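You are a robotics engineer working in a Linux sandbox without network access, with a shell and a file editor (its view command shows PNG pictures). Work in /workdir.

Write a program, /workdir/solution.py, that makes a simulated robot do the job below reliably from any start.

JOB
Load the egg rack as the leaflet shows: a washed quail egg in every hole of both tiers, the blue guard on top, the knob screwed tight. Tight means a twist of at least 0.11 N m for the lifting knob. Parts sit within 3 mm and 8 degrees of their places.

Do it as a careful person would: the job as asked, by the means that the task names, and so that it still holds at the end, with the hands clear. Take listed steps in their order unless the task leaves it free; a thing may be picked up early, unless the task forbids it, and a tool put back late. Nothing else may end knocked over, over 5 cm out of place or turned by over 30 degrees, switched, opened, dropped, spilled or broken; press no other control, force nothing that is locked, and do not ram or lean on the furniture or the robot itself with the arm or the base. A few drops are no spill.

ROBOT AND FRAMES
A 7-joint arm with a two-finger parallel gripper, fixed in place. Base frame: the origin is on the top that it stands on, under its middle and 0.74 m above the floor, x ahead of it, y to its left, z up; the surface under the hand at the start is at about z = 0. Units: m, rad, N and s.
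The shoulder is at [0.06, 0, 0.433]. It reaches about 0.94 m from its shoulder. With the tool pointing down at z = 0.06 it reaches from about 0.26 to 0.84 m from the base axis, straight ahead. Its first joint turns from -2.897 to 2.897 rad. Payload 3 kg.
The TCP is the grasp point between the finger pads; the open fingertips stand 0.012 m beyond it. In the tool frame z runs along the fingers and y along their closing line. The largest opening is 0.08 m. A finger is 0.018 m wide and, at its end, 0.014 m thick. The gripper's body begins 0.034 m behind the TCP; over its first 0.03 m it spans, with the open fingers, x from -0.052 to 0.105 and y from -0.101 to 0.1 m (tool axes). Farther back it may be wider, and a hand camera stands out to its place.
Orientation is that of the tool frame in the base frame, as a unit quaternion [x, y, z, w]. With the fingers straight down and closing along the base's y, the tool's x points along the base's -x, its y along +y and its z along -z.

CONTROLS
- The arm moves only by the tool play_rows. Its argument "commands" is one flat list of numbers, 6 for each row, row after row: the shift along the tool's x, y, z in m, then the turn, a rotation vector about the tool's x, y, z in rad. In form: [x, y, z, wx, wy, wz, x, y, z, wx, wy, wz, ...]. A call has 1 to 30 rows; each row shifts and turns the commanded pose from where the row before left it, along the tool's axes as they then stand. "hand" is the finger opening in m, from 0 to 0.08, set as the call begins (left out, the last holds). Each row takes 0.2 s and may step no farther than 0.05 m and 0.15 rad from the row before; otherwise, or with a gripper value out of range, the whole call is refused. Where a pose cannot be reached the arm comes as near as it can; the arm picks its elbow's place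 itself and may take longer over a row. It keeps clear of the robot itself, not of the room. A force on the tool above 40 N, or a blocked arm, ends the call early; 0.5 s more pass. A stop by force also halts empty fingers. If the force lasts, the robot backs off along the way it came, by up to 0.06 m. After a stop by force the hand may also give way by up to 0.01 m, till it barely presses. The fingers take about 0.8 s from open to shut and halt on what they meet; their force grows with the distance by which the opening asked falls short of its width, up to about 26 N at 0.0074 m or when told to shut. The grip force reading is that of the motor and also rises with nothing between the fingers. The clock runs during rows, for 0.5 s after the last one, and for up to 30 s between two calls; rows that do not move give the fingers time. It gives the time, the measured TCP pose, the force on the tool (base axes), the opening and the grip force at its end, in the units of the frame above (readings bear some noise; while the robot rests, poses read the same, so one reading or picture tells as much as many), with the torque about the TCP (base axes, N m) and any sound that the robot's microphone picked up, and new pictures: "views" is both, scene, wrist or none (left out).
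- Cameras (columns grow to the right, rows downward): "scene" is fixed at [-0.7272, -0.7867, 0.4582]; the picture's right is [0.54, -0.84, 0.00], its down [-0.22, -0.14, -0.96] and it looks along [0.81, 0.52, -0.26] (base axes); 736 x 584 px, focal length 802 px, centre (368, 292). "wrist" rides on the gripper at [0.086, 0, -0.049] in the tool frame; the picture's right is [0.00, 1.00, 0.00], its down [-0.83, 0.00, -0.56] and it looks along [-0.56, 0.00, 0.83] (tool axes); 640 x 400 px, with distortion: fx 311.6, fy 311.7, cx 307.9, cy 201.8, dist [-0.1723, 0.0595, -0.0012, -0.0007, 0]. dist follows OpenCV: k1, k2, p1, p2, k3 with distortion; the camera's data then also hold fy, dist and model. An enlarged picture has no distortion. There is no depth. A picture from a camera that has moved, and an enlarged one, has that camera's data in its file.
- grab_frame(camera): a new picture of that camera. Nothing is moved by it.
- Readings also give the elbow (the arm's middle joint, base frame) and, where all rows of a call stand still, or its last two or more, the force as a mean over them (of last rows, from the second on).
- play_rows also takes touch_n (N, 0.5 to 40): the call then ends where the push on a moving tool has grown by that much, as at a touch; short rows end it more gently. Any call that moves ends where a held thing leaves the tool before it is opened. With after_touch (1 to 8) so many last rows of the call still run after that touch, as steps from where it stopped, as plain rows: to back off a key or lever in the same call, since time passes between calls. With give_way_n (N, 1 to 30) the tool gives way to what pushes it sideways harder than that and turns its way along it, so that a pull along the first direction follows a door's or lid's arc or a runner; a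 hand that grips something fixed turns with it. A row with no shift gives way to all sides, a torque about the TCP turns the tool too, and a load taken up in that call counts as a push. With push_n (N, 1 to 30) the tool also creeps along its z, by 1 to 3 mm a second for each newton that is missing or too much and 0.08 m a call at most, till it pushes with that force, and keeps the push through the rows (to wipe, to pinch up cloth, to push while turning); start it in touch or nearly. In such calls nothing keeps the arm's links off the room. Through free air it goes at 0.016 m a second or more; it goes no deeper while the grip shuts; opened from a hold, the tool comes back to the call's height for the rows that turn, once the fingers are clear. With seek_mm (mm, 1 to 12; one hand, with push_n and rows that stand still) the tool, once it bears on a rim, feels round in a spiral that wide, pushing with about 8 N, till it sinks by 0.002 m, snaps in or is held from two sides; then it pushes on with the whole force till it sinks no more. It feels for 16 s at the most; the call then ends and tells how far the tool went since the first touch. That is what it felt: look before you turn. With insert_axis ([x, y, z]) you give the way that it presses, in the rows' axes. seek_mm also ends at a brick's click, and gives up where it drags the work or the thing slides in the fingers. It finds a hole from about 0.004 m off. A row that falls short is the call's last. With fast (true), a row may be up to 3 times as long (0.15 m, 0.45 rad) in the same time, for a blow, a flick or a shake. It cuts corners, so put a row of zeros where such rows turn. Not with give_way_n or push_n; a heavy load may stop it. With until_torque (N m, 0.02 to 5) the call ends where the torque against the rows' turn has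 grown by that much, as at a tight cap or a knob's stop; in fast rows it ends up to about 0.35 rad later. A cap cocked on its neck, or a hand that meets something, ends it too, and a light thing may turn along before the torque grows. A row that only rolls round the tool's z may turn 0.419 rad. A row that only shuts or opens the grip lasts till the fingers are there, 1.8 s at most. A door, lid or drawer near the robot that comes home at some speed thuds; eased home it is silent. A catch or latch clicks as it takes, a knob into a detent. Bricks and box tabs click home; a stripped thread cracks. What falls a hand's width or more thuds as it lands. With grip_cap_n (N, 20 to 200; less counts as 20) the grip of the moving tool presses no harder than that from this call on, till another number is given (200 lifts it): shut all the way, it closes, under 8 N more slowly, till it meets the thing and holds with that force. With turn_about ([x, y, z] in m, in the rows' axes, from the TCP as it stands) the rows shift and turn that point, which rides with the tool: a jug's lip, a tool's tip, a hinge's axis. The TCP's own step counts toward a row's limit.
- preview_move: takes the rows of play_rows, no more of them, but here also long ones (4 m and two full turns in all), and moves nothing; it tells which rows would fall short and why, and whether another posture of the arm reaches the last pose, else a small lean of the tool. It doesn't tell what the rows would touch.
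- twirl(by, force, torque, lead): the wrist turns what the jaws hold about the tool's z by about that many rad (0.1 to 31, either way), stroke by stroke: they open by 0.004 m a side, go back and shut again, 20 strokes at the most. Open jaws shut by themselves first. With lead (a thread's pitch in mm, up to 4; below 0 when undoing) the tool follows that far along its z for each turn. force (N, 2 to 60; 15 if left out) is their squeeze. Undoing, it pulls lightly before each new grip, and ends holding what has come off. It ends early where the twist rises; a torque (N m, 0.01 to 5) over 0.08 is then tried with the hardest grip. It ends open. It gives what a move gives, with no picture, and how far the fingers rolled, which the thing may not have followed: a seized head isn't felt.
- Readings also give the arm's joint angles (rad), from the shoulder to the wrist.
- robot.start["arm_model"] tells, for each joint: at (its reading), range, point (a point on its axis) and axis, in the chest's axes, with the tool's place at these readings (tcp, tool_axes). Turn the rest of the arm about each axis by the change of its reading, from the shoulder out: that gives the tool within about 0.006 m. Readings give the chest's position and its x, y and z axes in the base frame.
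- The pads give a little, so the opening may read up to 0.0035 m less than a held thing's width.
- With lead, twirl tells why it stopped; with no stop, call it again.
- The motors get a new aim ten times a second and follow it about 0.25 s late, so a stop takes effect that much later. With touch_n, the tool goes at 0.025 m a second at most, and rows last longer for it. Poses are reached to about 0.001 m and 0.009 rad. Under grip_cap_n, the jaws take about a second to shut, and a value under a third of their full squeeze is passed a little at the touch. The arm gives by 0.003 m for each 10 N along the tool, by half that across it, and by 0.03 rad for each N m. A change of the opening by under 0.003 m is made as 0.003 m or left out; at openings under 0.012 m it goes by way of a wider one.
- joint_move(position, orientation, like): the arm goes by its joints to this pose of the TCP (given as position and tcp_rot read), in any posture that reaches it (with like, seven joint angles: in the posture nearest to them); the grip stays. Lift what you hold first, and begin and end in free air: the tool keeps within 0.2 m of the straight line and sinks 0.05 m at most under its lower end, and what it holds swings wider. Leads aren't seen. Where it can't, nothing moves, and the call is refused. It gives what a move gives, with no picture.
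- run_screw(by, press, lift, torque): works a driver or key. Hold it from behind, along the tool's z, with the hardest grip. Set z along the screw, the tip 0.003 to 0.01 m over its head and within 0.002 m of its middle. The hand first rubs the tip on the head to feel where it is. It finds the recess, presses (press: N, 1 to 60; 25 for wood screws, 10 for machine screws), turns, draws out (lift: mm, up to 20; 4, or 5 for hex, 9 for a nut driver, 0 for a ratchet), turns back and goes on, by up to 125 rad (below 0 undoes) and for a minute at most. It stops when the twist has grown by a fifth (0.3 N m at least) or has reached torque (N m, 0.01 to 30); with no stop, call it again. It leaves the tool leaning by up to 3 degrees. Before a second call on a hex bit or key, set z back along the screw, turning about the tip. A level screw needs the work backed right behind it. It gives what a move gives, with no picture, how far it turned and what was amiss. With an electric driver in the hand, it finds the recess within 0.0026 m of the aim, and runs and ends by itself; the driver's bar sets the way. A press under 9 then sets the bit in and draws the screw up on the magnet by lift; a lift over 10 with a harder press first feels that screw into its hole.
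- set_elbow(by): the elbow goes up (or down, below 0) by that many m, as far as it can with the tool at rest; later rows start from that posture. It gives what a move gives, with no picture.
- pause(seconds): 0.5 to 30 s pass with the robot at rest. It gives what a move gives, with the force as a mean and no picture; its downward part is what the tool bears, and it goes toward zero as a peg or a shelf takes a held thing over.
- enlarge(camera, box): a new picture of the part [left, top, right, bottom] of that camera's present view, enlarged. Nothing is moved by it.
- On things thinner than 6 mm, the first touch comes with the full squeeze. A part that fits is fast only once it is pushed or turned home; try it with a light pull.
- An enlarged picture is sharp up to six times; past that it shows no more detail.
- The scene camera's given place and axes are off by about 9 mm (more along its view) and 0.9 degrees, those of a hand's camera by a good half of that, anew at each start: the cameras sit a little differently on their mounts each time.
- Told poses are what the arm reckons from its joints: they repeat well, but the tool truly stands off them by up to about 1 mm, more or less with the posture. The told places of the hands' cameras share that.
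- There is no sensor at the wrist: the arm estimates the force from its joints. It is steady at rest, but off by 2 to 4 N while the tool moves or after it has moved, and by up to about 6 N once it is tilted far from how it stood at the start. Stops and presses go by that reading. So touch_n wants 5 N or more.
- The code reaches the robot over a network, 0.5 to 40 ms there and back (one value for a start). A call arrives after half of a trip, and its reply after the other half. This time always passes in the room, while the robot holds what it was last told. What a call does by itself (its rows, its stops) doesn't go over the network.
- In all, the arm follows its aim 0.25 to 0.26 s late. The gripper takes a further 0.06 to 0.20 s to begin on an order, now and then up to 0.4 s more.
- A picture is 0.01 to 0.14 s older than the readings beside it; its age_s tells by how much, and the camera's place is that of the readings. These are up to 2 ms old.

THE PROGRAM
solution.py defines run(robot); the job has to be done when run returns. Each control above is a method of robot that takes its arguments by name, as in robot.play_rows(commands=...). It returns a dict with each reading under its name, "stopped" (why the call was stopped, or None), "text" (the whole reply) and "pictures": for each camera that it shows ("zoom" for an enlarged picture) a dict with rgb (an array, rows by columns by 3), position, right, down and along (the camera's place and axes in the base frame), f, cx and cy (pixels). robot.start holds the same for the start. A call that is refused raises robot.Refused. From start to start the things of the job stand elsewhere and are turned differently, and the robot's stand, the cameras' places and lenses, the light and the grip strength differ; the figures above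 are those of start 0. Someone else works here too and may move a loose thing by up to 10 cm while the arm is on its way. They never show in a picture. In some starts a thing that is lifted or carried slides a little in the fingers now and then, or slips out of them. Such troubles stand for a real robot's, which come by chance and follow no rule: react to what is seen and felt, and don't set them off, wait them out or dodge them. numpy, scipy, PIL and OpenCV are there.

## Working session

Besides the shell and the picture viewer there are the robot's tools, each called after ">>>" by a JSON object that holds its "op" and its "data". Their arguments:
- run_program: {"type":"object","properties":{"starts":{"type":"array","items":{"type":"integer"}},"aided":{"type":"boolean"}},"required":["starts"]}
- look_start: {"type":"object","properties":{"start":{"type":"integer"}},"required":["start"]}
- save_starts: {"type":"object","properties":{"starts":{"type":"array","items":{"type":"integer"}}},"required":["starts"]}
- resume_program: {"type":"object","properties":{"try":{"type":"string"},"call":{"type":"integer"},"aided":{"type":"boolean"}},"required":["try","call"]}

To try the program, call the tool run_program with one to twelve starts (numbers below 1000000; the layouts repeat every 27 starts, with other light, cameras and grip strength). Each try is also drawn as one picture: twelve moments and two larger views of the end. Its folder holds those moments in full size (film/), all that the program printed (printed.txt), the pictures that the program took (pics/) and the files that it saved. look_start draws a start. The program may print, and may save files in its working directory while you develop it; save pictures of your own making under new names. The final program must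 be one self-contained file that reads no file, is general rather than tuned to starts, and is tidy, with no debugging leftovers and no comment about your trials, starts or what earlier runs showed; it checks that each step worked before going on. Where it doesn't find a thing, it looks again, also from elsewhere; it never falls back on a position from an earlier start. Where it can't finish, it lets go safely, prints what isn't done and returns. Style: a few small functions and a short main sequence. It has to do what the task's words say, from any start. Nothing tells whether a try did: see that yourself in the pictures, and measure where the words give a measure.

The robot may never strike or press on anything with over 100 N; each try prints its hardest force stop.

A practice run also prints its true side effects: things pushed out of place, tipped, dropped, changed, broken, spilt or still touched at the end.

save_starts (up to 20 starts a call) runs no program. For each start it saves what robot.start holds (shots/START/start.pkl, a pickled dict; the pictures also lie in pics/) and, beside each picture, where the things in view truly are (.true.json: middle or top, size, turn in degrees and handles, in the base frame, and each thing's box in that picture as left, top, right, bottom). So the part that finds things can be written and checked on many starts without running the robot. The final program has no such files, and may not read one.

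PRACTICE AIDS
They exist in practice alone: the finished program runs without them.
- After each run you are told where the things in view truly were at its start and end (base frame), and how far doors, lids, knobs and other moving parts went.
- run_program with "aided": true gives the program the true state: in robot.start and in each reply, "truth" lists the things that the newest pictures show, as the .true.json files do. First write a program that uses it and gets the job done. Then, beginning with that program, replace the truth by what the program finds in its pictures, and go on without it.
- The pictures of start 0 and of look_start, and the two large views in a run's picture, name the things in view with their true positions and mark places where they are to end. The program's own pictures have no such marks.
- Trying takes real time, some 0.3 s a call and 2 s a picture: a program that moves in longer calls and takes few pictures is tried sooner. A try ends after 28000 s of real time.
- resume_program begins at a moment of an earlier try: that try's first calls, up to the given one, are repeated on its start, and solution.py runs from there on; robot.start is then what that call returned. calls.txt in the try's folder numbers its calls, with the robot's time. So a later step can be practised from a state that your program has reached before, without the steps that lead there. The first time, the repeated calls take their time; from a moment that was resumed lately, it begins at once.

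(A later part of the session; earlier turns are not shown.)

```bash
cd /workdir && cat src/d_arm.py src/e_cell.py
```

```text
# ---------------------------------------------------------------- the arm

SHOULDER = np.array([0.06, 0.0])
STAND = np.array([(-0.21, -0.135), (0.147, 0.205)])          # corners of the plate that carries the arm
PAD = np.array([0.0, 0.0, 0.003])                            # the middle of the pads, in the tool frame
HAND_BOXES = np.array([((-0.021, -0.103, -0.060), (0.021, 0.103, -0.034)),      # body
                       ((-0.030, -0.103, -0.107), (0.030, 0.103, -0.060)),
                       ((-0.053, -0.018, -0.085), (-0.020, 0.018, -0.046)),     # box on its back
                       ((0.078, -0.014, -0.084), (0.113, 0.014, -0.049)),       # camera
                       ((0.020, -0.006, -0.100), (0.050, 0.006, -0.080)),       # its bracket
                       ((0.050, -0.006, -0.092), (0.080, 0.006, -0.068)),
                       ((-0.045, -0.045, -0.107), (0.045, 0.045, -0.098)),      # flange
                       ((-0.060, -0.103, -0.150), (0.050, 0.103, -0.107)),
                       ((-0.048, -0.048, -0.260), (0.048, 0.048, -0.150))])
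STAND_BULK = np.vstack([balls(polygon(np.array([(-0.2, -0.125, 0.085), (0.137, -0.125, 0.085),
                                                (0.137, 0.195, 0.085), (-0.2, 0.195, 0.085)]), 24)[:, 0], 0.02),
                        column(0.04, 0.12, 0.9, (-0.16, 0.167))])
TRUNK_BULK = np.vstack([column(0.072, 0.13, 0.3, SHOULDER), column(0.095, 0.36, 0.44, SHOULDER)])
POSTURES = [(0, 0), (1, 0), (-1, 0), (0.4, 1.9), (-0.4, -1.9)]      # first guesses for the 3rd and 5th joint
TRAVEL_HEIGHT, SAFE_HEIGHT = 0.195, 0.33
CHANCE = np.random.default_rng(0)


def attitude(yaw, lean):
    """The tool's turn. Its camera looks toward `yaw`, and the hand's top leans that way by `lean`."""
    return frame(turn=yaw * UP) @ frame(turn=(0, lean + np.pi, 0))


def box_gaps(tools, boxes, bulk):
    """For each tool pose, the least gap between the hand's boxes and the balls."""
    local = np.einsum("nbi,nij->nbj", bulk[:, :3] - tools[:, None, :3, 3], tools[:, :3, :3]).astype(np.float32)
    gaps = [np.linalg.norm(local - np.clip(local, low, high), axis=2) for low, high in boxes.astype(np.float32)]
    return np.min(np.min(gaps, 0) - bulk[:, 3], 1, initial=1.0)


def ball_gaps(centres, radii, bulk):
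    """For each set of balls, (n, m, 3), the least gap to the other balls."""
    gaps = cdist(centres.reshape(-1, 3), bulk[:, :3]) - bulk[:, 3]
    return np.min(gaps.min(1, initial=1.0).reshape(len(centres), -1) - radii, 1)


def joint_rates(tools, pivots, axes):
    """How each joint shifts and turns the tool."""
    return np.dstack([np.cross(axes, tools[:, None, :3, 3] - pivots), 0.3 * axes])


class Arm:
    """The robot's moves, and the model of its joints."""

    def __init__(self, robot):
        self.robot = robot
        self.note(robot.start)
        model, chest = robot.start["arm_model"], np.array(robot.start["chest position"])
        self.home, self.home_pose = np.array(model["at"]), self.pose
        self.low, self.high = np.array(model["range"]).T
        self.pivots = model["point"] + chest
        self.axes = model["axis"] / np.linalg.norm(model["axis"], axis=1)[:, None]

    def note(self, reply):
        self.pose = frame(reply["position"], Rotation.from_quat(reply["tcp_rot"]).as_rotvec())
        self.joints, self.opening = np.array(reply["joint angles"]), reply["grip_width"]
        self.force = np.array(reply["wrist_force"]) #DBG
        return reply

    def forward(self, joints):
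        """For rows of joint angles: the tool's poses, and each joint's pivot and axis."""
        links, pivots, axes = np.tile(np.eye(4), (len(joints), 1, 1)), [], []
        for angles, pivot, axis in zip((joints - self.home).T[..., None, None], self.pivots, self.axes):
            pivots.append(links[:, :3, :3] @ pivot + links[:, :3, 3])
            axes.append(links[:, :3, :3] @ axis)
            cross = np.cross(np.eye(3), axis)
            links[:, :3, :3] = links[:, :3, :3] @ (np.eye(3) + np.sin(angles) * cross
                                                   + (1 - np.cos(angles)) * (cross @ cross))
            links[:, :3, 3] = pivots[-1] - links[:, :3, :3] @ pivot
        return links @ self.home_pose, np.stack(pivots, 1), np.stack(axes, 1)

    def inverse(self, goals, joints, rounds, ease=1.0):
        """Joint angles for the goals, from the given ones on and away from their stops; and which arrive."""
        for left in range(rounds, 0, -1):
            tools, pivots, axes = self.forward(joints)
            turn = Rotation.from_matrix(goals[:, :3, :3] @ tools[:, :3, :3].transpose(0, 2, 1))
            error = np.c_[goals[:, :3, 3] - tools[:, :3, 3], 0.3 * turn.as_rotvec()][..., None]
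            rates = joint_rates(tools, pivots, axes)
            push = (0.6 * (np.exp((self.low - joints) / 0.12) - np.exp((joints - self.high) / 0.12))
                    - joints * [0, 0, 0.08, 0, 0, 0, 0])[..., None] * ease * (left > 4)
            back = rates.transpose(0, 2, 1)
            step = (push + rates @ np.linalg.solve(back @ rates + 1e-4 * np.eye(6), error - back @ push))[..., 0]
            joints = np.clip(joints + step / np.maximum(1, abs(step).max(1) / 0.4)[:, None], self.low, self.high)
        return joints, np.linalg.norm(error[..., 0], axis=1) < 0.0005

    def links(self, joints):
        """Balls along the wrist and the forearm: their centres for each posture, and their radii."""
        _, pivots, axes = self.forward(joints)
        elbow, wrist, side = pivots[:, 3], pivots[:, 5], axes[:, 5]
        up = -axes[:, 4]
        centres = [pivots[:, 6] - 0.1 * axes[:, 6], wrist, wrist + 0.075 * side, wrist + 0.1 * up + 0.07 * side,
                   wrist + 0.2 * up + 0.03 * side, wrist + 0.32 * up, elbow]
        return np.stack(centres, 1), np.array([0.06, 0.06, 0.055, 0.045, 0.06, 0.07, 0.1])

    def shoulder_gaps(self, joints):
        """How much nearer the wrist and the hand may come to the shoulder's housing."""
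        tools, pivots, axes = self.forward(joints)
        housing = pivots[:, 1, None] + axes[:, 1, None] * [[-0.065], [0], [0.065]]
        centres, radii = self.links(joints)
        wrist = np.linalg.norm(centres[:, :3, None] - housing[:, None], axis=3).min(2) - radii[:3] - 0.1
        local = np.einsum("nbi,nij->nbj", housing - tools[:, None, :3, 3], tools[:, :3, :3])[:, :, None]
        hand = np.linalg.norm(local - np.clip(local, HAND_BOXES[:, 0], HAND_BOXES[:, 1]), axis=3) - 0.075
        return np.minimum(wrist.min(1), hand.min((1, 2)))

    def rows(self, goals, step=0.03):
        rows, pose = [], self.pose
        for goal in goals:
            change = inv(pose) @ goal
            turn = Rotation.from_matrix(change[:3, :3]).as_rotvec()
            count = int(max(np.linalg.norm(change[:3, 3]) / step, np.linalg.norm(turn) / 0.12)) + 1
            rows += [np.r_[Rotation.from_rotvec(-turn * k / count).apply(change[:3, 3]), turn] / count
                     for k in range(count)]
            pose = goal
        return np.array(rows)

    def reaches(self, goals):
        commands = self.rows(goals, 0.03)[:30].ravel().tolist()
        return "would fall short" not in self.robot.preview_move(commands=commands)["text"]

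    def move(self, *goals, step=0.03, **options):
        """Go through the goals on straight lines. Tells why the move was stopped, if it was."""
        rows = self.rows(goals, step)
        for first in range(0, len(rows), 30):
            reply = self.note(self.robot.play_rows(commands=rows[first:first + 30].ravel().tolist(), **options))
            if reply["stopped"]:
                return reply["stopped"]

    def grip(self, opening, **options):
        self.note(self.robot.play_rows(commands=[0.0] * 6, hand=opening, **options))

    def rest(self):
        self.note(self.robot.pause(seconds=0.5))

    def rise(self):
        return self.move(shifted(self.pose, max(0.0, SAFE_HEIGHT - self.pose[2, 3]) * UP), step=0.015)

    def swing(self, joints, halvings=3):
        """Go to a posture on a straight line of the joints. Tells why the move was stopped, if it was."""
        if abs(joints - self.joints)[:6].max() < 1.3 or not halvings:
            goal = self.forward(joints[None])[0][0]
            try:
                return self.note(self.robot.joint_move(
                    position=goal[:3, 3].tolist(), orientation=Rotation.from_matrix(goal[:3, :3]).as_quat().tolist(),
                    like=joints.tolist()))["stopped"]
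            except self.robot.Refused:
                if not halvings:
                    return self.move(goal)
        return self.swing((self.joints + joints) / 2, halvings - 1) or self.swing(joints, halvings - 1)


class Planner:
    """Rates ways of the tool by how clear they keep of the things, the room and the joints' stops."""

    def __init__(self, arm, things, opening, load, whim):
        self.arm, self.load, self.whim = arm, load, whim
        self.boxes = np.vstack([HAND_BOXES, finger_boxes(opening)])
        self.small = np.vstack([np.zeros((0, 4))] + [t.bulk() for t in things if t.shape not in (LEAFLET, WALL)])
        self.room = np.vstack([STAND_BULK] + [t.bulk() for t in things if t.shape in (LEAFLET, WALL)])

    def hand_risk(self, tools):
        """1 is a touch."""
        corners = np.vstack([np.stack(np.meshgrid(*box.T), -1).reshape(-1, 3) for box in HAND_BOXES])
        lowest = (tools[:, 2, :3] @ corners.T).min(1) + tools[:, 2, 3]
        middle = tools[:, :3, 3].mean(0)
        span = np.linalg.norm(tools[:, :3, 3] - middle, axis=1).max()
        small, room = (bulk[np.linalg.norm(bulk[:, :3] - middle, axis=1) - bulk[:, 3] < span + reach]
                       for bulk, reach in ((self.small, 0.19), (np.vstack([self.room, TRUNK_BULK]), 0.3)))
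        return np.max([np.exp(-(box_gaps(tools, self.boxes, small) - 0.0005) / 0.003),
                       np.exp(-(box_gaps(tools, self.boxes, room) - 0.003) / 0.012),
                       np.exp(-(lowest - 0.018) / 0.003)], 0)

    def arm_risk(self, joints):
        centres, radii = self.arm.links(joints)
        gaps = [ball_gaps(centres, radii, np.vstack([self.room, self.small[::3]])) - 0.005,
                ball_gaps(centres[:, :3], radii[:3], TRUNK_BULK), self.arm.shoulder_gaps(joints),
                np.min(centres[..., 2] - radii, 1) - 0.03]
        stops = np.minimum(joints - self.arm.low, self.arm.high - joints).min(1)
        return np.maximum(np.exp(-np.min(gaps, 0) / 0.015), np.exp(-(stops - 0.03) / 0.08))

    def working_risk(self, joints):
        """As arm_risk, and the arm has to be able to move the tool every way."""
        agility = np.linalg.svd(joint_rates(*self.arm.forward(joints)), compute_uv=False)[:, -1]
        return np.maximum(self.arm_risk(joints), np.exp(-(agility - 0.02) / 0.025))

    def rate(self, ways):
        """The cost of each way, (n, k, 4, 4), infinite if it can't be gone; and the posture to begin it in."""
        ways = np.array(ways)
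        costs, postures = np.full(len(ways), np.inf), np.zeros((len(ways), 7))
        risks = self.hand_risk(ways.reshape(-1, 4, 4)).reshape(len(ways), -1).max(1)
        clear = np.repeat(np.flatnonzero(risks < 1), len(POSTURES))
        if not len(clear):
            return costs, postures
        first = ways[clear, 0]
        azimuth = np.arctan2(*(first[:, :2, 3] - SHOULDER).T[::-1])
        elbow, wrist = np.resize(POSTURES, (len(clear), 2)).T
        roll = wrapped(azimuth - np.arctan2(-first[:, 0, 1], first[:, 1, 1]) - 0.8 * wrist + 0.8) - 0.8
        joints = np.stack(np.broadcast_arrays(azimuth - elbow, 0.4, elbow, 2.3, wrist, 0.7 - 0.3 * abs(wrist), roll), 1)
        begin, arrived = self.arm.inverse(first, np.clip(joints, self.arm.low, self.arm.high), 30)
        joints, risk = begin, self.working_risk(begin)
        for goals in ways[clear].transpose(1, 0, 2, 3)[1:]:
            joints, there = self.arm.inverse(goals, joints, 8, 0.3)
            arrived, risk = arrived & there, np.maximum(risk, self.working_risk(joints))
        total = (2 * risks[clear] + risk + 0.06 * abs(begin[:, [2, 4]]).sum(1)
                 + 0.05 * abs(begin - self.arm.joints).max(1) + self.whim * CHANCE.random(len(ways))[clear])
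        for k in np.flatnonzero(arrived & (risk < 1)):
            if total[k] < costs[clear[k]]:
                costs[clear[k]], postures[clear[k]] = total[k], begin[k]
        return costs, postures

    def clear(self, first, last):
        """Whether the risk on a straight line of the joints is small, or no more than at its start."""
        joints = np.linspace(first, last, 4 + int(abs(last - first).max() * 14))
        tools = self.arm.forward(joints)[0]
        gaps = box_gaps(tools, self.boxes, self.small)
        if self.load is not None:
            centres = np.einsum("nij,bj->nbi", tools[:, :3, :3], self.load[:, :3]) + tools[:, None, :3, 3]
            gaps = np.min([gaps, centres[..., 2].min(1) - 0.03,
                           ball_gaps(centres, self.load[:, 3], np.vstack([self.small, self.room, TRUNK_BULK]))], 0)
        risks = np.array([self.hand_risk(tools), self.arm_risk(joints), np.exp(-(gaps - 0.012) / 0.02)])
        return np.all(risks <= np.maximum(0.7, 1.05 * risks[:, :1]))

    def way_up(self, joints):
        """From this posture to the height for travel, if the way is clear."""
        tool = self.arm.forward(joints[None])[0]
        rise = TRAVEL_HEIGHT - tool[0, 2, 3]
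        (above,), (arrived,) = self.arm.inverse(shifted(tool, rise * UP), joints[None], 10, 0.3)
        return [joints, above] if rise > 0.015 and arrived and self.clear(joints, above) else [joints]

    def route(self, goal):
        """Postures that lead to the goal: ways branch out from both ends toward high postures till two meet."""
        trees = [[self.way_up(end)] for end in (self.arm.joints, goal)]
        for turn in range(400):
            way = trees[turn % 2][-1]
            if turn:
                target = self.arm.joints + CHANCE.random(7) * (goal - self.arm.joints)
                target = target * [1, 0, 0.3, 0, 1, 0, 1] + [0, 0, 0, 2.3, 0, 0.8, 0] + CHANCE.normal(0, 0.25, 7)
                way = min(trees[turn % 2], key=lambda known: np.linalg.norm(known[-1] - target))
                way = way + [way[-1] + (target - way[-1]) * CHANCE.uniform(0.15, 1)]
                if not self.clear(*way[-2:]):
                    continue
                trees[turn % 2].append(way)
            other = min(trees[1 - turn % 2], key=lambda known: np.linalg.norm(known[-1] - way[-1]))
            if all(self.clear(end, (way[-1] + other[-1]) / 2) for end in (way[-1], other[-1])):
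                log('  route', turn, len(way + other)) if turn > 20 else 0 #DBG
                return (other + way[::-1] if turn % 2 else way + other[::-1])[1:]
        return []

# ---------------------------------------------------------------- knowing where things are

WORK_MIDDLE, WORK_SPAN = np.array([0.38, 0.05]), 0.62
RAYS_PAST_DISC = np.array([(0, -0.45, 1), (0.6, -0.4, 1), (-0.6, -0.4, 1)])     # in the camera's axes
< truncated lines 257-280 >
...d part in the tool's
        self.taken_from, self.post_yaw = None, 0.0
        self.attempt = 0                        # later attempts at a step leave more of its way to chance

    def planner(self, opening=None, without=None):
        things = [thing for thing in [self.rack, *self.loose, *self.scenery] if thing and thing is not without]
        load = self.held and self.held.bulk()
        return Planner(self.arm, things, opening or self.arm.opening, load, 0.3 * min(self.attempt, 5))

    def aside(self, most):
        """An angle by which later attempts look from elsewhere."""
        return CHANCE.uniform(-most, most) * (self.attempt > 0)

    def travel(self, posture):
        route = self.planner().route(posture)
        if not route:
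            self.check(self.arm.rise())
            route = self.planner().route(posture)
        if not route:
            raise Trouble("there is no clear way for the arm")
        for joints in route:
            self.check(self.arm.swing(joints))

    def check(self, stopped):
        if stopped:
            raise Trouble("the arm was stopped: " + stopped)

    def picture(self, thing=None, margin=0.0, masked=True):
        """A view from where the hand is: the whole one, or enlarged round a thing."""
        self.arm.rest()
        if thing is None:
            picture = self.robot.grab_frame(camera="wrist")["pictures"]["wrist"]
        else:
            camera = self.arm.pose @ self.mount
            points = apply(thing.pose, thing.shape.outline(apply(inv(thing.pose), camera[:3, 3]))[:, 0])
            pixels = self.lens.pixels(points[:, None] + polar(margin, YAWS[::4]), camera).reshape(-1, 2)
            size = np.array(self.lens.free.shape[::-1])
            low, high = np.clip(pixels.min(0) - 6, 0, size - size // 6), np.clip(pixels.max(0) + 6, 0, size)
            box = np.r_[low, np.maximum(high, low + size // 6)].astype(int).tolist()
            picture = self.robot.enlarge(camera="wrist", box=box)["pictures"]["zoom"]
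        view = View(picture, self.arm.pose, self.arm.opening, self.mount)
        if self.held and masked:
            bulk = self.held.bulk()
            view.hide(apply(self.arm.pose, bulk[:, None, :3] + (bulk[:, 3, None, None] + 0.002)
                            * np.vstack([np.eye(3), -np.eye(3)])).reshape(-1, 3))
        keep(view, picture, self) #DBG
        return view

    def face(self, point, distances, turns, ray=(0, 0, 1)):
        """Go where the camera has the point on a ray, with the tool turned in one of these ways."""
        rays = RAYS_PAST_DISC if self.held and self.held.shape.period else np.array([ray])
        spots = [apply(self.mount, distance * ray / np.linalg.norm(ray)) for distance in distances for ray in rays]
        tools = np.array([shifted(turn, point - apply(turn, spot)) for spot in spots for turn in turns])
        costs, postures = self.planner().rate(tools[:, None])
        costs += 0.1 * np.repeat(np.arange(len(spots)), len(turns))
        costs[tools[:, 2, 3] < (TRAVEL_HEIGHT if self.held else 0)] = np.inf
        if np.isfinite(costs.min()):
            self.travel(postures[costs.argmin()])
        return np.isfinite(costs.min())

    def views_round(self, thing, height, stations):
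        """Enlarged views of a thing, each from about one station: bearing, lean (degrees) and distance."""
        point = apply(thing.pose, height * UP)
        outward = np.arctan2(*(point[:2] - SHOULDER)[::-1]) + self.aside(25) * DEG
        for bearing, lean, distance in stations:
            turns = [attitude(outward + (bearing + off) * DEG, (lean + more) * DEG)
                     for off in (-25, 0, 25) for more in (-8, 8)]
            if self.face(point, (distance, distance + 0.05, distance + 0.1), turns):
                yield self.picture(thing, 0.012)

    def fan(self):
        """Views of the whole top, from high above."""
        self.check(self.arm.move(shifted(self.arm.pose, (0.42 - self.arm.pose[2, 3]) * UP)))
        for azimuth in (np.array([80, 40, 0, -40, -80]) + self.aside(20)) * DEG * np.copysign(1, self.arm.pose[1, 3]):
            goal = shifted(attitude(azimuth, 15 * DEG), polar(0.33, azimuth, 0.5) + np.r_[SHOULDER, 0])
            self.travel(self.arm.inverse(goal[None], np.array([[azimuth, 0, 0, 2.2, 0, 1.2, 0]]), 20)[0][0])
            yield self.picture()

    def overview(self, point):
        """A whole view from above a point."""
        outward = np.arctan2(*(point[:2] - SHOULDER)[::-1]) + self.aside(40) * DEG
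        turns = [attitude(outward + off * DEG, lean * DEG) for off in (-25, 0, 25) for lean in (8, 20)]
        self.face(np.r_[point[:2], 0.02], (0.44, 0.52), turns, (0, -0.18, 1))
        return self.picture()

    def look_down(self, point):
        """Hold the camera right over a point."""
        outward = np.arctan2(*(point[:2] - SHOULDER)[::-1]) + self.aside(40) * DEG
        self.face(point, (0.24, 0.29), [attitude(outward + off * DEG, 34 * DEG) for off in (-30, 0, 30)])

    def get_bearings(self):
        """Find the rack, the tray and the leaflet, and check the camera's mount by views of one tier."""
        views = list(self.fan())
        guard, = find(GUARD, views, WORK_MIDDLE, WORK_SPAN, 0.003)
        tiers = find(TIER, views, guard.pose[:2, 3], 0.3, count=2, besides=[guard])
        self.rack, = find(rack_shape([]), views, guard.pose[:2, 3], 0.4, besides=[guard, *tiers], yaws=[0])
        between = (tiers[0].pose[:3, 3] + tiers[1].pose[:3, 3]) / 2
        tray, = find(TRAY, views, between, 0.16, 0.004, yaws=np.arange(0, np.pi, 2 * DEG))
        if apply(inv(tray.pose), between)[0] > 0:
            tray.pose = tray.pose @ frame(turn=np.pi * UP)
        middle, span = self.rack.pose[:3, 3], 0.25 + 0.04 * self.attempt
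        yaws = yaw_of(tray.pose) + np.arange(-24, 25, 2) * DEG
        leaflet, = find(LEAFLET, views, middle + 0.25 * tray.pose[:3, 0], span - 0.03, 0.005, yaws=yaws)
        board, = find(BOARD, views, middle + 0.8 * (middle - tray.pose[:3, 3]), span, 0.004, yaws=yaws)
        wall = Thing(WALL, upright(leaflet.pose[:2, 3], 0.0, yaw_of(board.pose)))
        self.scenery, self.loose = [tray, board, leaflet, wall], [guard, *tiers]
        self.refit_scenery(views)
        tiers.sort(key=lambda thing: abs(np.linalg.norm(thing.pose[:2, 3] - SHOULDER) - 0.45))
        tier = tiers[self.attempt % 2]
        close = list(self.views_round(tier, 0.003, ((-90, 40, 0.17), (-40, 0, 0.25), (0, 40, 0.28),
                                                    (40, 0, 0.18), (90, 40, 0.19), (170, 5, 0.19))))
        self.mount = self.mount @ mount_error_from(tier, close, views)
        for view in views:
            view.camera = view.tool @ self.mount
        self.refit_scenery(views)
        self.spot_rack(views)

    def spot_rack(self, views):
        rack, discs = self.rack, [thing for thing in self.loose if thing.shape.period]
        rack.pose = find(rack.shape, views, rack.pose[:3, 3], 0.14, besides=discs, yaws=[yaw_of(rack.pose)])[0].pose

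    def refit_scenery(self, views):
        for thing in self.scenery[:3]:
            thing.pose, match = fit(thing.shape, thing.pose, views, windows=(0.02, 0.012, 0.008, 0.005))
            log('scenery', thing.shape.name, thing.pose, match) #DBG
            mark(views, thing) #DBG

    def take_stock(self):
        """Find all the parts that are still to go on. What is missing from the tray is sought all round it."""
        tray, board, _, wall = (thing.pose for thing in self.scenery)
        views = [self.overview(pose[:3, 3]) for pose in (tray, self.rack.pose, board)]
        barred, found = [(apply(wall, (20, 0, 0))[:2], 20), (STAND.mean(0), 0.22)], []
        for shape, count in Counter(self.wanted).items():
            besides = [thing for thing in [self.rack, *found] if not (shape.tilts and thing.shape.period)]
            if shape is EGG:
                found += find(shape, views, board[:3, 3], 0.2, count=count, besides=besides)
                continue
            try:
                found += find(shape, views, tray[:3, 3], 0.2, count=count, besides=besides, taken=barred)
            except Lost:
                views += self.fan()
                found += find(shape, views, tray[:3, 3], 0.45, count=count, besides=besides, taken=barred)
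        for thing in (thing for thing in found if thing.shape is not EGG):
            thing.pose[2, 3] = self.ground(thing, found)
            thing.pose = fit(thing.shape, thing.pose, views, windows=(0.007, 0.005, 0.004, 0.003))[0]
        self.loose, self.stocked = found, True
        for thing in found: #DBG
            log('stock', thing.shape.name, thing.pose) #DBG
            mark(views, thing) #DBG

    def ground(self, part, others):
        """The height of what a part lies on: the top, the tray, or a disc."""
        on_tray = np.all(abs(apply(inv(self.scenery[0].pose), part.pose[:3, 3])[:2]) < TRAY_SIZE / 2)
        on_disc = any(disc.shape.period and 0 < apart(disc.pose, part.pose) < disc.shape.radius for disc in others)
        return TRAY_TOP * on_tray + DISC_TOP * on_disc

    def measure_rack(self):
        """Find the rack, and measure its place and the turn of its hexagon from several sides."""
        rack = self.rack
        self.spot_rack([self.overview(rack.pose[:3, 3])])
        stations = [(bearing, 0, 0.17) for bearing in (-70, 0, 70, 125, -125, 180)]
        views = list(islice(self.views_round(rack, 0.1, stations), 3))
        if len(views) < 2:
            raise Trouble("can't get a view of the rack")
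        pose = fit(rack.shape, find(rack.shape, views, rack.pose[:3, 3], 0.02, 0.001,
                                    yaws=[yaw_of(rack.pose)])[0].pose, views)[0]
        pose = scan(rack.shape, [pose @ frame(turn=yaw * UP) for yaw in np.arange(-30, 30) * DEG], views, 0.0001)
        rack.pose, match = fit(rack.shape, pose, views, windows=(0.0007, 0.0005, 0.0003, 0.0003))
        log('post', rack.pose, match) #DBG
        mark(views, rack) #DBG
        if match < FAIR_MATCH:
            raise Trouble("can't make out the rack's post")
        self.post_yaw = yaw_of(rack.pose)

    def sight(self, thing):
        """Measure a thing that stands in front of the camera. Gives how far it is from where it was thought."""
        view, shape, was = self.picture(thing, 0.025), thing.shape, thing.middle()
        spot, guesses = np.r_[was[:2], shape.underside(thing.pose)], [thing.pose]
        for pose in search(shape, [view], was, 0.014, 0.001, 1, [yaw_of(thing.pose)] if thing is self.rack else None):
            spot[:2], turn = pose[:2, 3], wrapped(yaw_of(pose) - yaw_of(thing.pose), shape.period or 1e-9)
            guesses.append(nudged(thing.pose, np.r_[spot[:2] - was[:2], 0, turn * UP]))
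        ways = LEVEL[:2] if thing is self.rack and not self.mounted else LEVEL
        pose, match = best_of(fit(shape, scan(shape, round_about(guess, 0.006), [view], 0.0005), [view], ways)
                              for guess in guesses)
        if shape.tilts:
            pose, match = best_of([(pose, match + 0.05), any_way_up(shape, spot, view)])
        elif shape in (TIER, GUARD) and match < 0.75:
            pose, match = best_of([(pose, match + 0.05), propped_up(shape, pose, view)])
        log('sight', shape.name, pose, 'match', match, 'moved', apart(pose, thing.pose) * 1000) #DBG
        mark([view], Thing(shape, pose)) #DBG
        if match < (0.6 if shape.tilts else FAIR_MATCH):
            return np.inf
        followed = follow_speckles(thing.skin, view, pose) if thing.skin else None
        thing.pose = pose if followed is None else followed
        if shape is EGG and not thing.skin:
            thing.skin = speckles(view, pose)
        return np.linalg.norm(thing.middle() - was)

    def measure_held(self):
        """See how the part lies in the fingers: it may have slid along the pads, or swung round them."""
        shape, guess = self.held.shape, self.arm.pose @ self.held.pose
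        view = self.picture(Thing(shape, guess), 0.014, masked=False)
        along, across = view.tool[:3, [0, 2]].T, view.tool[:3, 1]
        ways = np.vstack([np.c_[0.003 * along, 0 * along], np.r_[0, 0, 0, 0.02 * across]])
        ways = ANY_WAY if shape.period else ways[:2] if shape is EGG else ways
        near = scan(shape, round_about(guess, 0.004, along), [view], 0.0003)
        far = scan(shape, [shifted(view.tool @ frame(PAD, (0, swing * DEG, 0)) @ frame(-PAD) @ self.held.pose,
                                   slide * UP + drift * np.cross(across, UP))
                           for swing in ([0] if shape is EGG else range(-18, 19, 3))
                           for slide in np.arange(-0.016, 0.004, 0.0015)
                           for drift in np.arange(-0.008, 0.009, 0.002)], [view], 0.0005)
        near, far = fit(shape, near, [view], ways, FINE[2:]), fit(shape, far, [view], ways)
        pose, match = near if near[1] > far[1] - 0.02 else far
        log('  fits', near[1], far[1]) #DBG
        change = inv(view.tool) @ pose @ inv(self.held.pose) #DBG
        log('held', shape.name, 'shift', (pose[:3, 3] - guess[:3, 3]) * 1000, 'turn', Rotation.from_matrix(change[:3, :3]).as_rotvec() / DEG, 'match', match, 'width', self.arm.opening * 1000) #DBG
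        mark([view], Thing(shape, pose)) #DBG
        if match < FAIR_MATCH:
            raise Trouble("can't make out the " + shape.name + " in the hand")
        self.held.pose = inv(view.tool) @ pose

    def in_slot(self, slot):
        return next((part for part in self.mounted if np.linalg.norm(part.pose[:3, 3] - slot) < 0.01), None)

    def mount_part(self, part):
        self.wanted.remove(part.shape)
        if part.shape.period:
            self.rack.pose = upright(self.rack.pose[:2, 3], 0.0, self.post_yaw)
        self.mounted.append(Thing(part.shape, inv(self.rack.pose) @ part.pose, part.skin))
        self.rack.shape = rack_shape(self.mounted)

    def unmount(self, part):
        self.wanted.append(part.shape)
        self.mounted.remove(part)
        self.rack.shape = rack_shape(self.mounted)

    def inspect(self, part):
        """The pose in which the camera finds a mounted part, from here or from elsewhere; None if it doesn't."""
        thing = Thing(part.shape, self.rack.pose @ part.pose)
        others = self.views_round(thing, 0.0, [(bearing, 22, 0.2) for bearing in (0, -90, 90)])
        for view in chain([self.picture(thing, 0.01)], others):
            pose, match = fit(thing.shape, scan(thing.shape, round_about(thing.pose, 0.003), [view], 0.0005), [view])
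            log('placed', part.shape.name, (pose - thing.pose)[:3, 3] * 1000, match) #DBG
            mark([view], Thing(part.shape, pose)) #DBG
            if match > FAIR_MATCH and apart(pose, thing.pose) < 0.005:
                pose = follow_speckles(part.skin, view, pose) if part.skin else pose
                if pose is not None:
                    return pose
```

```bash
cd /workdir && sed -n 1,32p src/e_cell.py; cat src/b_shapes.py
```

```text
# ---------------------------------------------------------------- knowing where things are

WORK_MIDDLE, WORK_SPAN = np.array([0.38, 0.05]), 0.62
RAYS_PAST_DISC = np.array([(0, -0.45, 1), (0.6, -0.4, 1), (-0.6, -0.4, 1)])     # in the camera's axes


def find(shape, views, middle, span, cell=0.002, count=1, besides=(), yaws=None, taken=()):
    taken = [*taken] + [(thing.pose[:2, 3], 0.07 if thing.shape.period else 0.02) for thing in besides]
    poses = search(shape, views, middle, span, cell, count, yaws, taken)
    if len(poses) < count:
        raise Lost("can't find the " + shape.name)
    return [Thing(shape, pose) for pose in poses]


class Bench:
    """The robot, with what it knows of the things round it."""

    def __init__(self, robot):
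        self.robot, self.arm = robot, Arm(robot)
        picture = robot.start["pictures"]["wrist"]
        axes = Rotation.from_matrix(np.column_stack([picture[k] for k in ("right", "down", "along")]))
        self.mount = inv(self.arm.pose) @ frame(picture["position"], axes.as_rotvec())      # the camera on the tool
        self.lens = View(picture, self.arm.pose, self.arm.opening, self.mount)
        self.wanted = [GUARD, TIER, TIER, SPACER, KNOB] + [EGG] * 12
        self.scenery = []                       # the tray, the egg board, the leaflet and the wall
        self.loose, self.stocked = [], False
        self.rack, self.mounted = None, []      # the poses of mounted parts are in the rack's frame
        self.held = None                        # and that of a held part in the tool's
        self.taken_from, self.post_yaw = None, 0.0
        self.attempt = 0                        # later attempts at a step leave more of its way to chance

    def planner(self, opening=None, without=None):
# ---------------------------------------------------------------- the things
# An outline is an array of short strokes, (n, 2, 3), as seen from the point `eye`.

DISCS = {"tier": (0.066, 0.0105), "guard": (0.058, 0.006)}      # radius of the disc and of its holes
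HOLE_CIRCLE, DISC_TOP = 0.046, 0.003
HEX_CORNER, HEX_TOP, TAPER_TOP, STUD_RADIUS, STUD_TOP = 0.0058, 0.113, 0.119, 0.0029, 0.134
EGG_RADII, EGG_TAPER = np.array([0.0132, 0.0132, 0.0164]), 0.14        # it stands on its pointed end
EGG_MIDDLE = 0.017 * UP
TRAY_SIZE, BOARD_SIZE = np.array([(0.282, 0.308), (0.179, 0.220)])
TRAY_TOP, BOARD_TOP, EGG_ON_BOARD = 0.010, 0.022, 0.013
EGG_IN_TIER = -0.0050                   # an egg's lower end, from its tier's underside
LOWER_SEAT, SPACER_SEAT, UPPER_SEAT, GUARD_SEAT, KNOB_SEAT = 0.024, 0.057, 0.073, 0.106, 0.122


def line(a, b, count=8):
    along = (np.arange(count)[:, None] + [0.5, 0.51]) / count
    return a + along[..., None] * np.subtract(b, a)


def polygon(corners, count=8):
    return np.vstack([line(a, b, count) for a, b in zip(corners, np.roll(corners, -1, 0))])


def circle(radius, z, count, eye=None, side=0, middle=(0, 0, 0)):
    """A level circle; side 1 keeps the half nearest to the eye, -1 the farther half."""
    ring = polar(radius, np.linspace(0, 2 * np.pi, count, False)[:, None] + [0, 0.01], z)
    if eye is not None:
        ring = ring[side * np.sum(ring[:, 0, :2] * (eye - middle - ring[:, 0])[:, :2], 1) >= 0]
    return ring + middle


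def flanks(radius, low, high, eye):
    """The two sides of an upright cylinder, where the eye is far enough off its axis."""
    off = radius / np.hypot(*eye[:2])
    if off > 0.4:
        return np.zeros((0, 2, 3))
    angles = np.arctan2(eye[1], eye[0]) + np.arccos(off) * np.array([-1, 1])
    return np.vstack([line(polar(radius, a, low), polar(radius, a, high), 10) for a in angles])


def disc_outline(name, height):
    radius, hole = DISCS[name]

    def outline(eye):
        corners = np.arange(6) * SIXTH
        return np.vstack([circle(radius, DISC_TOP, 96, eye, -1), polygon(polar(0.0061, corners, height), 4)]
                         + [circle(hole, DISC_TOP, 24, eye, 1, m) for m in polar(HOLE_CIRCLE, corners)])
    return outline


def lathed(rings):
    """Points on the rings (radius, z) of a turned part."""
    radii, heights = np.transpose(rings)[..., None]
    return polar(radii, YAWS, heights).reshape(-1, 3)


def silhouette(pieces, eye):
    """The outline of a part that is made of convex pieces, each given by points on it."""
    across = np.linalg.svd(eye[None])[2][1:]

    def flat(points):
        return ((points - eye) @ across.T / ((eye - points) @ eye)[:, None]).astype(np.float32)

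    hulls = [piece[cv2.convexHull(flat(piece), returnPoints=False).ravel()] for piece in pieces]
    strokes = []
    for hull in hulls:
        loop = np.vstack([hull, hull[:1]])
        run = np.r_[0, np.cumsum(np.linalg.norm(np.diff(flat(loop), axis=0), axis=1))]
        marks = (np.arange(56)[:, None] + [0, 0.1]) * run[-1] / 56
        ends = np.stack([np.interp(marks, run, values) for values in loop.T], -1)
        others = [flat(other) for other in hulls if other is not hull]
        strokes.append(ends[[all(cv2.pointPolygonTest(other, point, False) < 0 for other in others)
                             for point in flat(ends[:, 0]).tolist()]])
    return np.vstack(strokes)


SPACER_PIECES = [lathed([(0.011, 0), (0.0115, 0.0005), (0.0115, 0.0155), (0.011, 0.016)])]
KNOB_PIECES = [lathed([(0.0103, 0), (0.011, 0.0007), (0.011, 0.015)]),
               lathed([(0.014, 0.014), (0.017, 0.017), (0.017, 0.027), (0.014, 0.030)])]


def turned_outline(pieces, radius, z):
    """A silhouette, and the near half of a circle on the part's top where the eye sees that."""
    return lambda eye: np.vstack([silhouette(pieces, eye), circle(radius, z, 24 * int(eye[2] > z + 0.02), eye, 1)])


def on_shell(directions):
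    """The points of an egg's shell that go with these points of a unit ball, from the egg's middle."""
    return directions * EGG_RADII * (1 + EGG_TAPER * directions[..., 2:] * [1, 1, 0])


def egg_outline(eye):
    ray = (eye - EGG_MIDDLE) / EGG_RADII
    distance = np.linalg.norm(ray)
    across = np.linalg.svd(ray[None])[2][1:]
    return on_shell(circle(np.sqrt(1 - distance ** -2), 0, 64)[..., :2] @ across + ray / distance ** 2) + EGG_MIDDLE


def post_outline(eye, low):
    """The stud, and the hexagonal post down to the height `low`."""
    strokes = [circle(0.002, STUD_TOP, 12), flanks(STUD_RADIUS, 0.123, 0.132, eye)]
    for corner in np.arange(6) * SIXTH if low < HEX_TOP else ():
        facing = polar(1, corner + SIXTH * np.array([-0.5, 0.5])) @ eye > HEX_CORNER
        shoulder = polar(HEX_CORNER, corner, HEX_TOP)
        if facing.any():
            strokes += [line(polar(HEX_CORNER, corner, low), shoulder, 12),
                        line(shoulder, polar(STUD_RADIUS, corner, TAPER_TOP), 4)]
        if facing[1]:
            strokes.append(line(shoulder, polar(HEX_CORNER, corner + SIXTH, HEX_TOP), 5))
    return np.vstack(strokes)


def rack_shape(parts):
    """The rack with these parts on it, whose poses are given in its own frame."""
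    discs = [part for part in parts if part.shape in (TIER, GUARD)]
    level = discs[-1].pose[2, 3] + DISC_TOP if discs else 0.0
    eggs = [part.pose for part in parts if part.shape is EGG and part.pose[2, 3] > level - 0.013]
    bare = max([0.05] + [part.pose[2, 3] + part.shape.height + 0.002 for part in parts if part.shape is not EGG])

    def outline(eye):
        if discs:
            radius, hole = DISCS[discs[-1].shape.name]
            strokes = [circle(radius, level, 96, eye, -1)]
            strokes += [circle(hole, level, 24, eye, 1, m) for m in polar(HOLE_CIRCLE, np.arange(6) * SIXTH)
                        if eye is not None and not any(np.linalg.norm(egg[:2, 3] - m[:2]) < 0.01 for egg in eggs)]
        else:
            strokes = [circle(0.0695, 0.011, 72, eye, -1), circle(0.0118, 0.0235, 16, eye, -1)]
        if eye is not None:
            strokes += [apply(egg, egg_outline(apply(inv(egg), eye))[::3]) for egg in eggs]
            strokes += [post_outline(eye, bare)] if bare < STUD_TOP else []
        return np.vstack(strokes)

    bulk = [column(0.0075, 0.02, 0.112), column(0.005, 0.117, 0.132)] + [part.bulk() for part in parts]
    return Shape("rack", outline, np.vstack(bulk), rest=0.0, period=SIXTH, width=0.011, tips=0.042)


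def tray_shape(name, size, top, rim):
    """A flat tray or board with a rim along its +x side."""
    x, y = size / 2
    strokes = np.vstack([line((-x, side, top), (x - 0.008, side, top), 30) for side in (-y, y)]
                        + [line((edge, -y, z), (edge, y, z), 30) for edge, z in ((-x, top), (x, rim))])
    bulk = balls(line((x - 0.003, -y, rim - 0.004), (x - 0.003, y, rim - 0.004), 60)[:, 0], 0.0045)
    return Shape(name, lambda eye: strokes, bulk, rest=0.0, period=2 * np.pi)


def on_leaflet(across, up):
    """A point of the leaflet, which leans back along +x."""
    return np.stack(np.broadcast_arrays(up * 0.5, across, up * 0.866), -1)


def leaflet_outline(eye):
    strokes = [line(on_leaflet(-0.21, s), on_leaflet(0.21, s), 40) for s in (0.001, 0.091, 0.297)]
    if eye is not None:
        strokes += [line(on_leaflet(y, 0), on_leaflet(y, 0.297), 20) for y in (-0.21, 0.21)]
    return np.vstack(strokes)


def pads_outline(eye):
    """The tip, the outer side and the back of each dark pad of the wide open hand, in the tool frame."""
    pad = np.vstack([line((0.0091, 0.041, 0.0096), (0.0091, 0.048, 0.0096), 8),
                     line((0.0091, 0.0492, -0.0045), (0.0091, 0.0492, 0.0085), 12),
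                     line((0.0071, 0.048, -0.0056), (-0.0069, 0.048, -0.0056), 10)])
    return np.vstack([pad, pad * [1, -1, 1]])


def column(radius, low, high, xy=(0, 0)):
    """Balls (x, y, z, radius) that fill an upright cylinder."""
    heights = np.linspace(low, high, int((high - low) / radius) + 2)
    return np.array([(*xy, z, radius) for z in heights])


def balls(points, radius):
    points = np.reshape(points, (-1, 3))
    return np.c_[points, np.full(len(points), radius)]


def disc_bulk(radius, height):
    return np.vstack([column(0.011, 0.008, height - 0.008),
                      balls(polar(radius - 0.002, np.arange(24) * 15 * DEG, 0.0015), 0.002),
                      balls(polar(radius * np.array([[0.4], [0.7]]), np.arange(12) * 30 * DEG, -0.001), 0.0)])


@dataclass(eq=False)
class Shape:
    name: str
    outline: Callable
    bulk: np.ndarray            # balls that the hand has to keep clear of
    rest: float = TRAY_TOP      # the height of its underside where it is kept
    period: float = 0.0         # it looks the same after this turn; 0 if it is round
    height: float = 0.0
    width: float = 0.022        # where it is gripped
    tips: float = 0.0           # how far above its underside the fingertips end
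    blot: tuple = ()            # if found by colour: weights of log R, G, B; radius; height
    least: float = 0.15         # the score at which a search has found it
    pieces: tuple = ()          # if it may topple: its convex pieces,
    tilts: tuple = ()           # and the tilts (degrees) in which it comes to rest

    @property
    def opening(self):
        return self.width + (0.006 if self is EGG else 0.012)

    @property
    def radius(self):
        return np.max(np.linalg.norm(self.bulk[:, :2], axis=1) + self.bulk[:, 3])

    def underside(self, pose):
        return min((apply(pose, piece)[:, 2].min() for piece in self.pieces), default=pose[2, 3])

    def resting(self, spot, turn):
        """Its pose when it is turned like this and rests with its middle over the spot."""
        pose = shifted(turn, -apply(turn, self.height / 2 * UP))
        return shifted(pose, spot - self.underside(pose) * UP)


TIER = Shape("tier", disc_outline("tier", 0.033), disc_bulk(0.066, 0.033),
             period=SIXTH, height=0.033, tips=0.018, least=0.25)
GUARD = Shape("guard", disc_outline("guard", 0.016), disc_bulk(0.058, 0.016),
              period=SIXTH, height=0.016, tips=0.005, least=0.25)
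SPACER = Shape("spacer", turned_outline(SPACER_PIECES, 0.0062, 0.0147), column(0.012, 0.007, 0.009),
               height=0.016, width=0.023, tips=0.003, blot=((1, -1, 0), 0.011, 0.010), least=0.25,
               pieces=SPACER_PIECES, tilts=(0, 90))
KNOB = Shape("knob", turned_outline(KNOB_PIECES, 0.014, 0.030), column(0.018, 0.015, 0.018),
             height=0.030, width=0.034, tips=0.014, blot=((-0.5, -0.5, 0), 0.017, 0.021), least=0.48,
             pieces=KNOB_PIECES, tilts=(0, 70.5, 90, 180))
EGG = Shape("egg", egg_outline, np.array([(0, 0, 0.0195, 0.0137), (0, 0, 0.011, 0.011)]), rest=EGG_ON_BOARD,
            height=0.034, width=0.027, tips=0.0108, blot=((1, -1, 0), 0.0135, 0.019), least=0.1)
TRAY = tray_shape("tray", TRAY_SIZE, TRAY_TOP, 0.030)
BOARD = tray_shape("egg board", BOARD_SIZE, BOARD_TOP, 0.032)
LEAFLET = Shape("leaflet", leaflet_outline,
                balls(on_leaflet(*np.meshgrid(np.linspace(-0.21, 0.21, 15), np.linspace(0, 0.3, 11))), 0.025),
                rest=0.0, period=2 * np.pi)
PADS = Shape("pads", pads_outline, None, period=np.pi)
WALL = Shape("wall", None, balls((20.15, 0, 0.3), 20.0))        # behind the leaflet, as one huge ball


@dataclass(eq=False)
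class Thing:
    shape: Shape
    pose: np.ndarray
    skin: tuple = ()            # an egg's speckles

    def middle(self):
        return apply(self.pose, self.shape.height / 2 * UP)

    def bulk(self):
        return np.c_[apply(self.pose, self.shape.bulk[:, :3]), self.shape.bulk[:, 3]]


def finger_boxes(opening):
    """Boxes (lower corner, upper corner) round the two fingers, in the tool frame."""
    near = opening / 2
    boxes = [((-0.009, near, -0.009), (0.009, near + 0.014, 0.012)),
             ((-0.010, near + 0.006, -0.016), (0.010, near + 0.020, -0.009)),
             ((-0.011, near + 0.010, -0.036), (0.011, near + 0.027, -0.016))]
    return np.sort([np.multiply(box, (1, side, 1)) for box in boxes for side in (1, -1)], axis=1)
```

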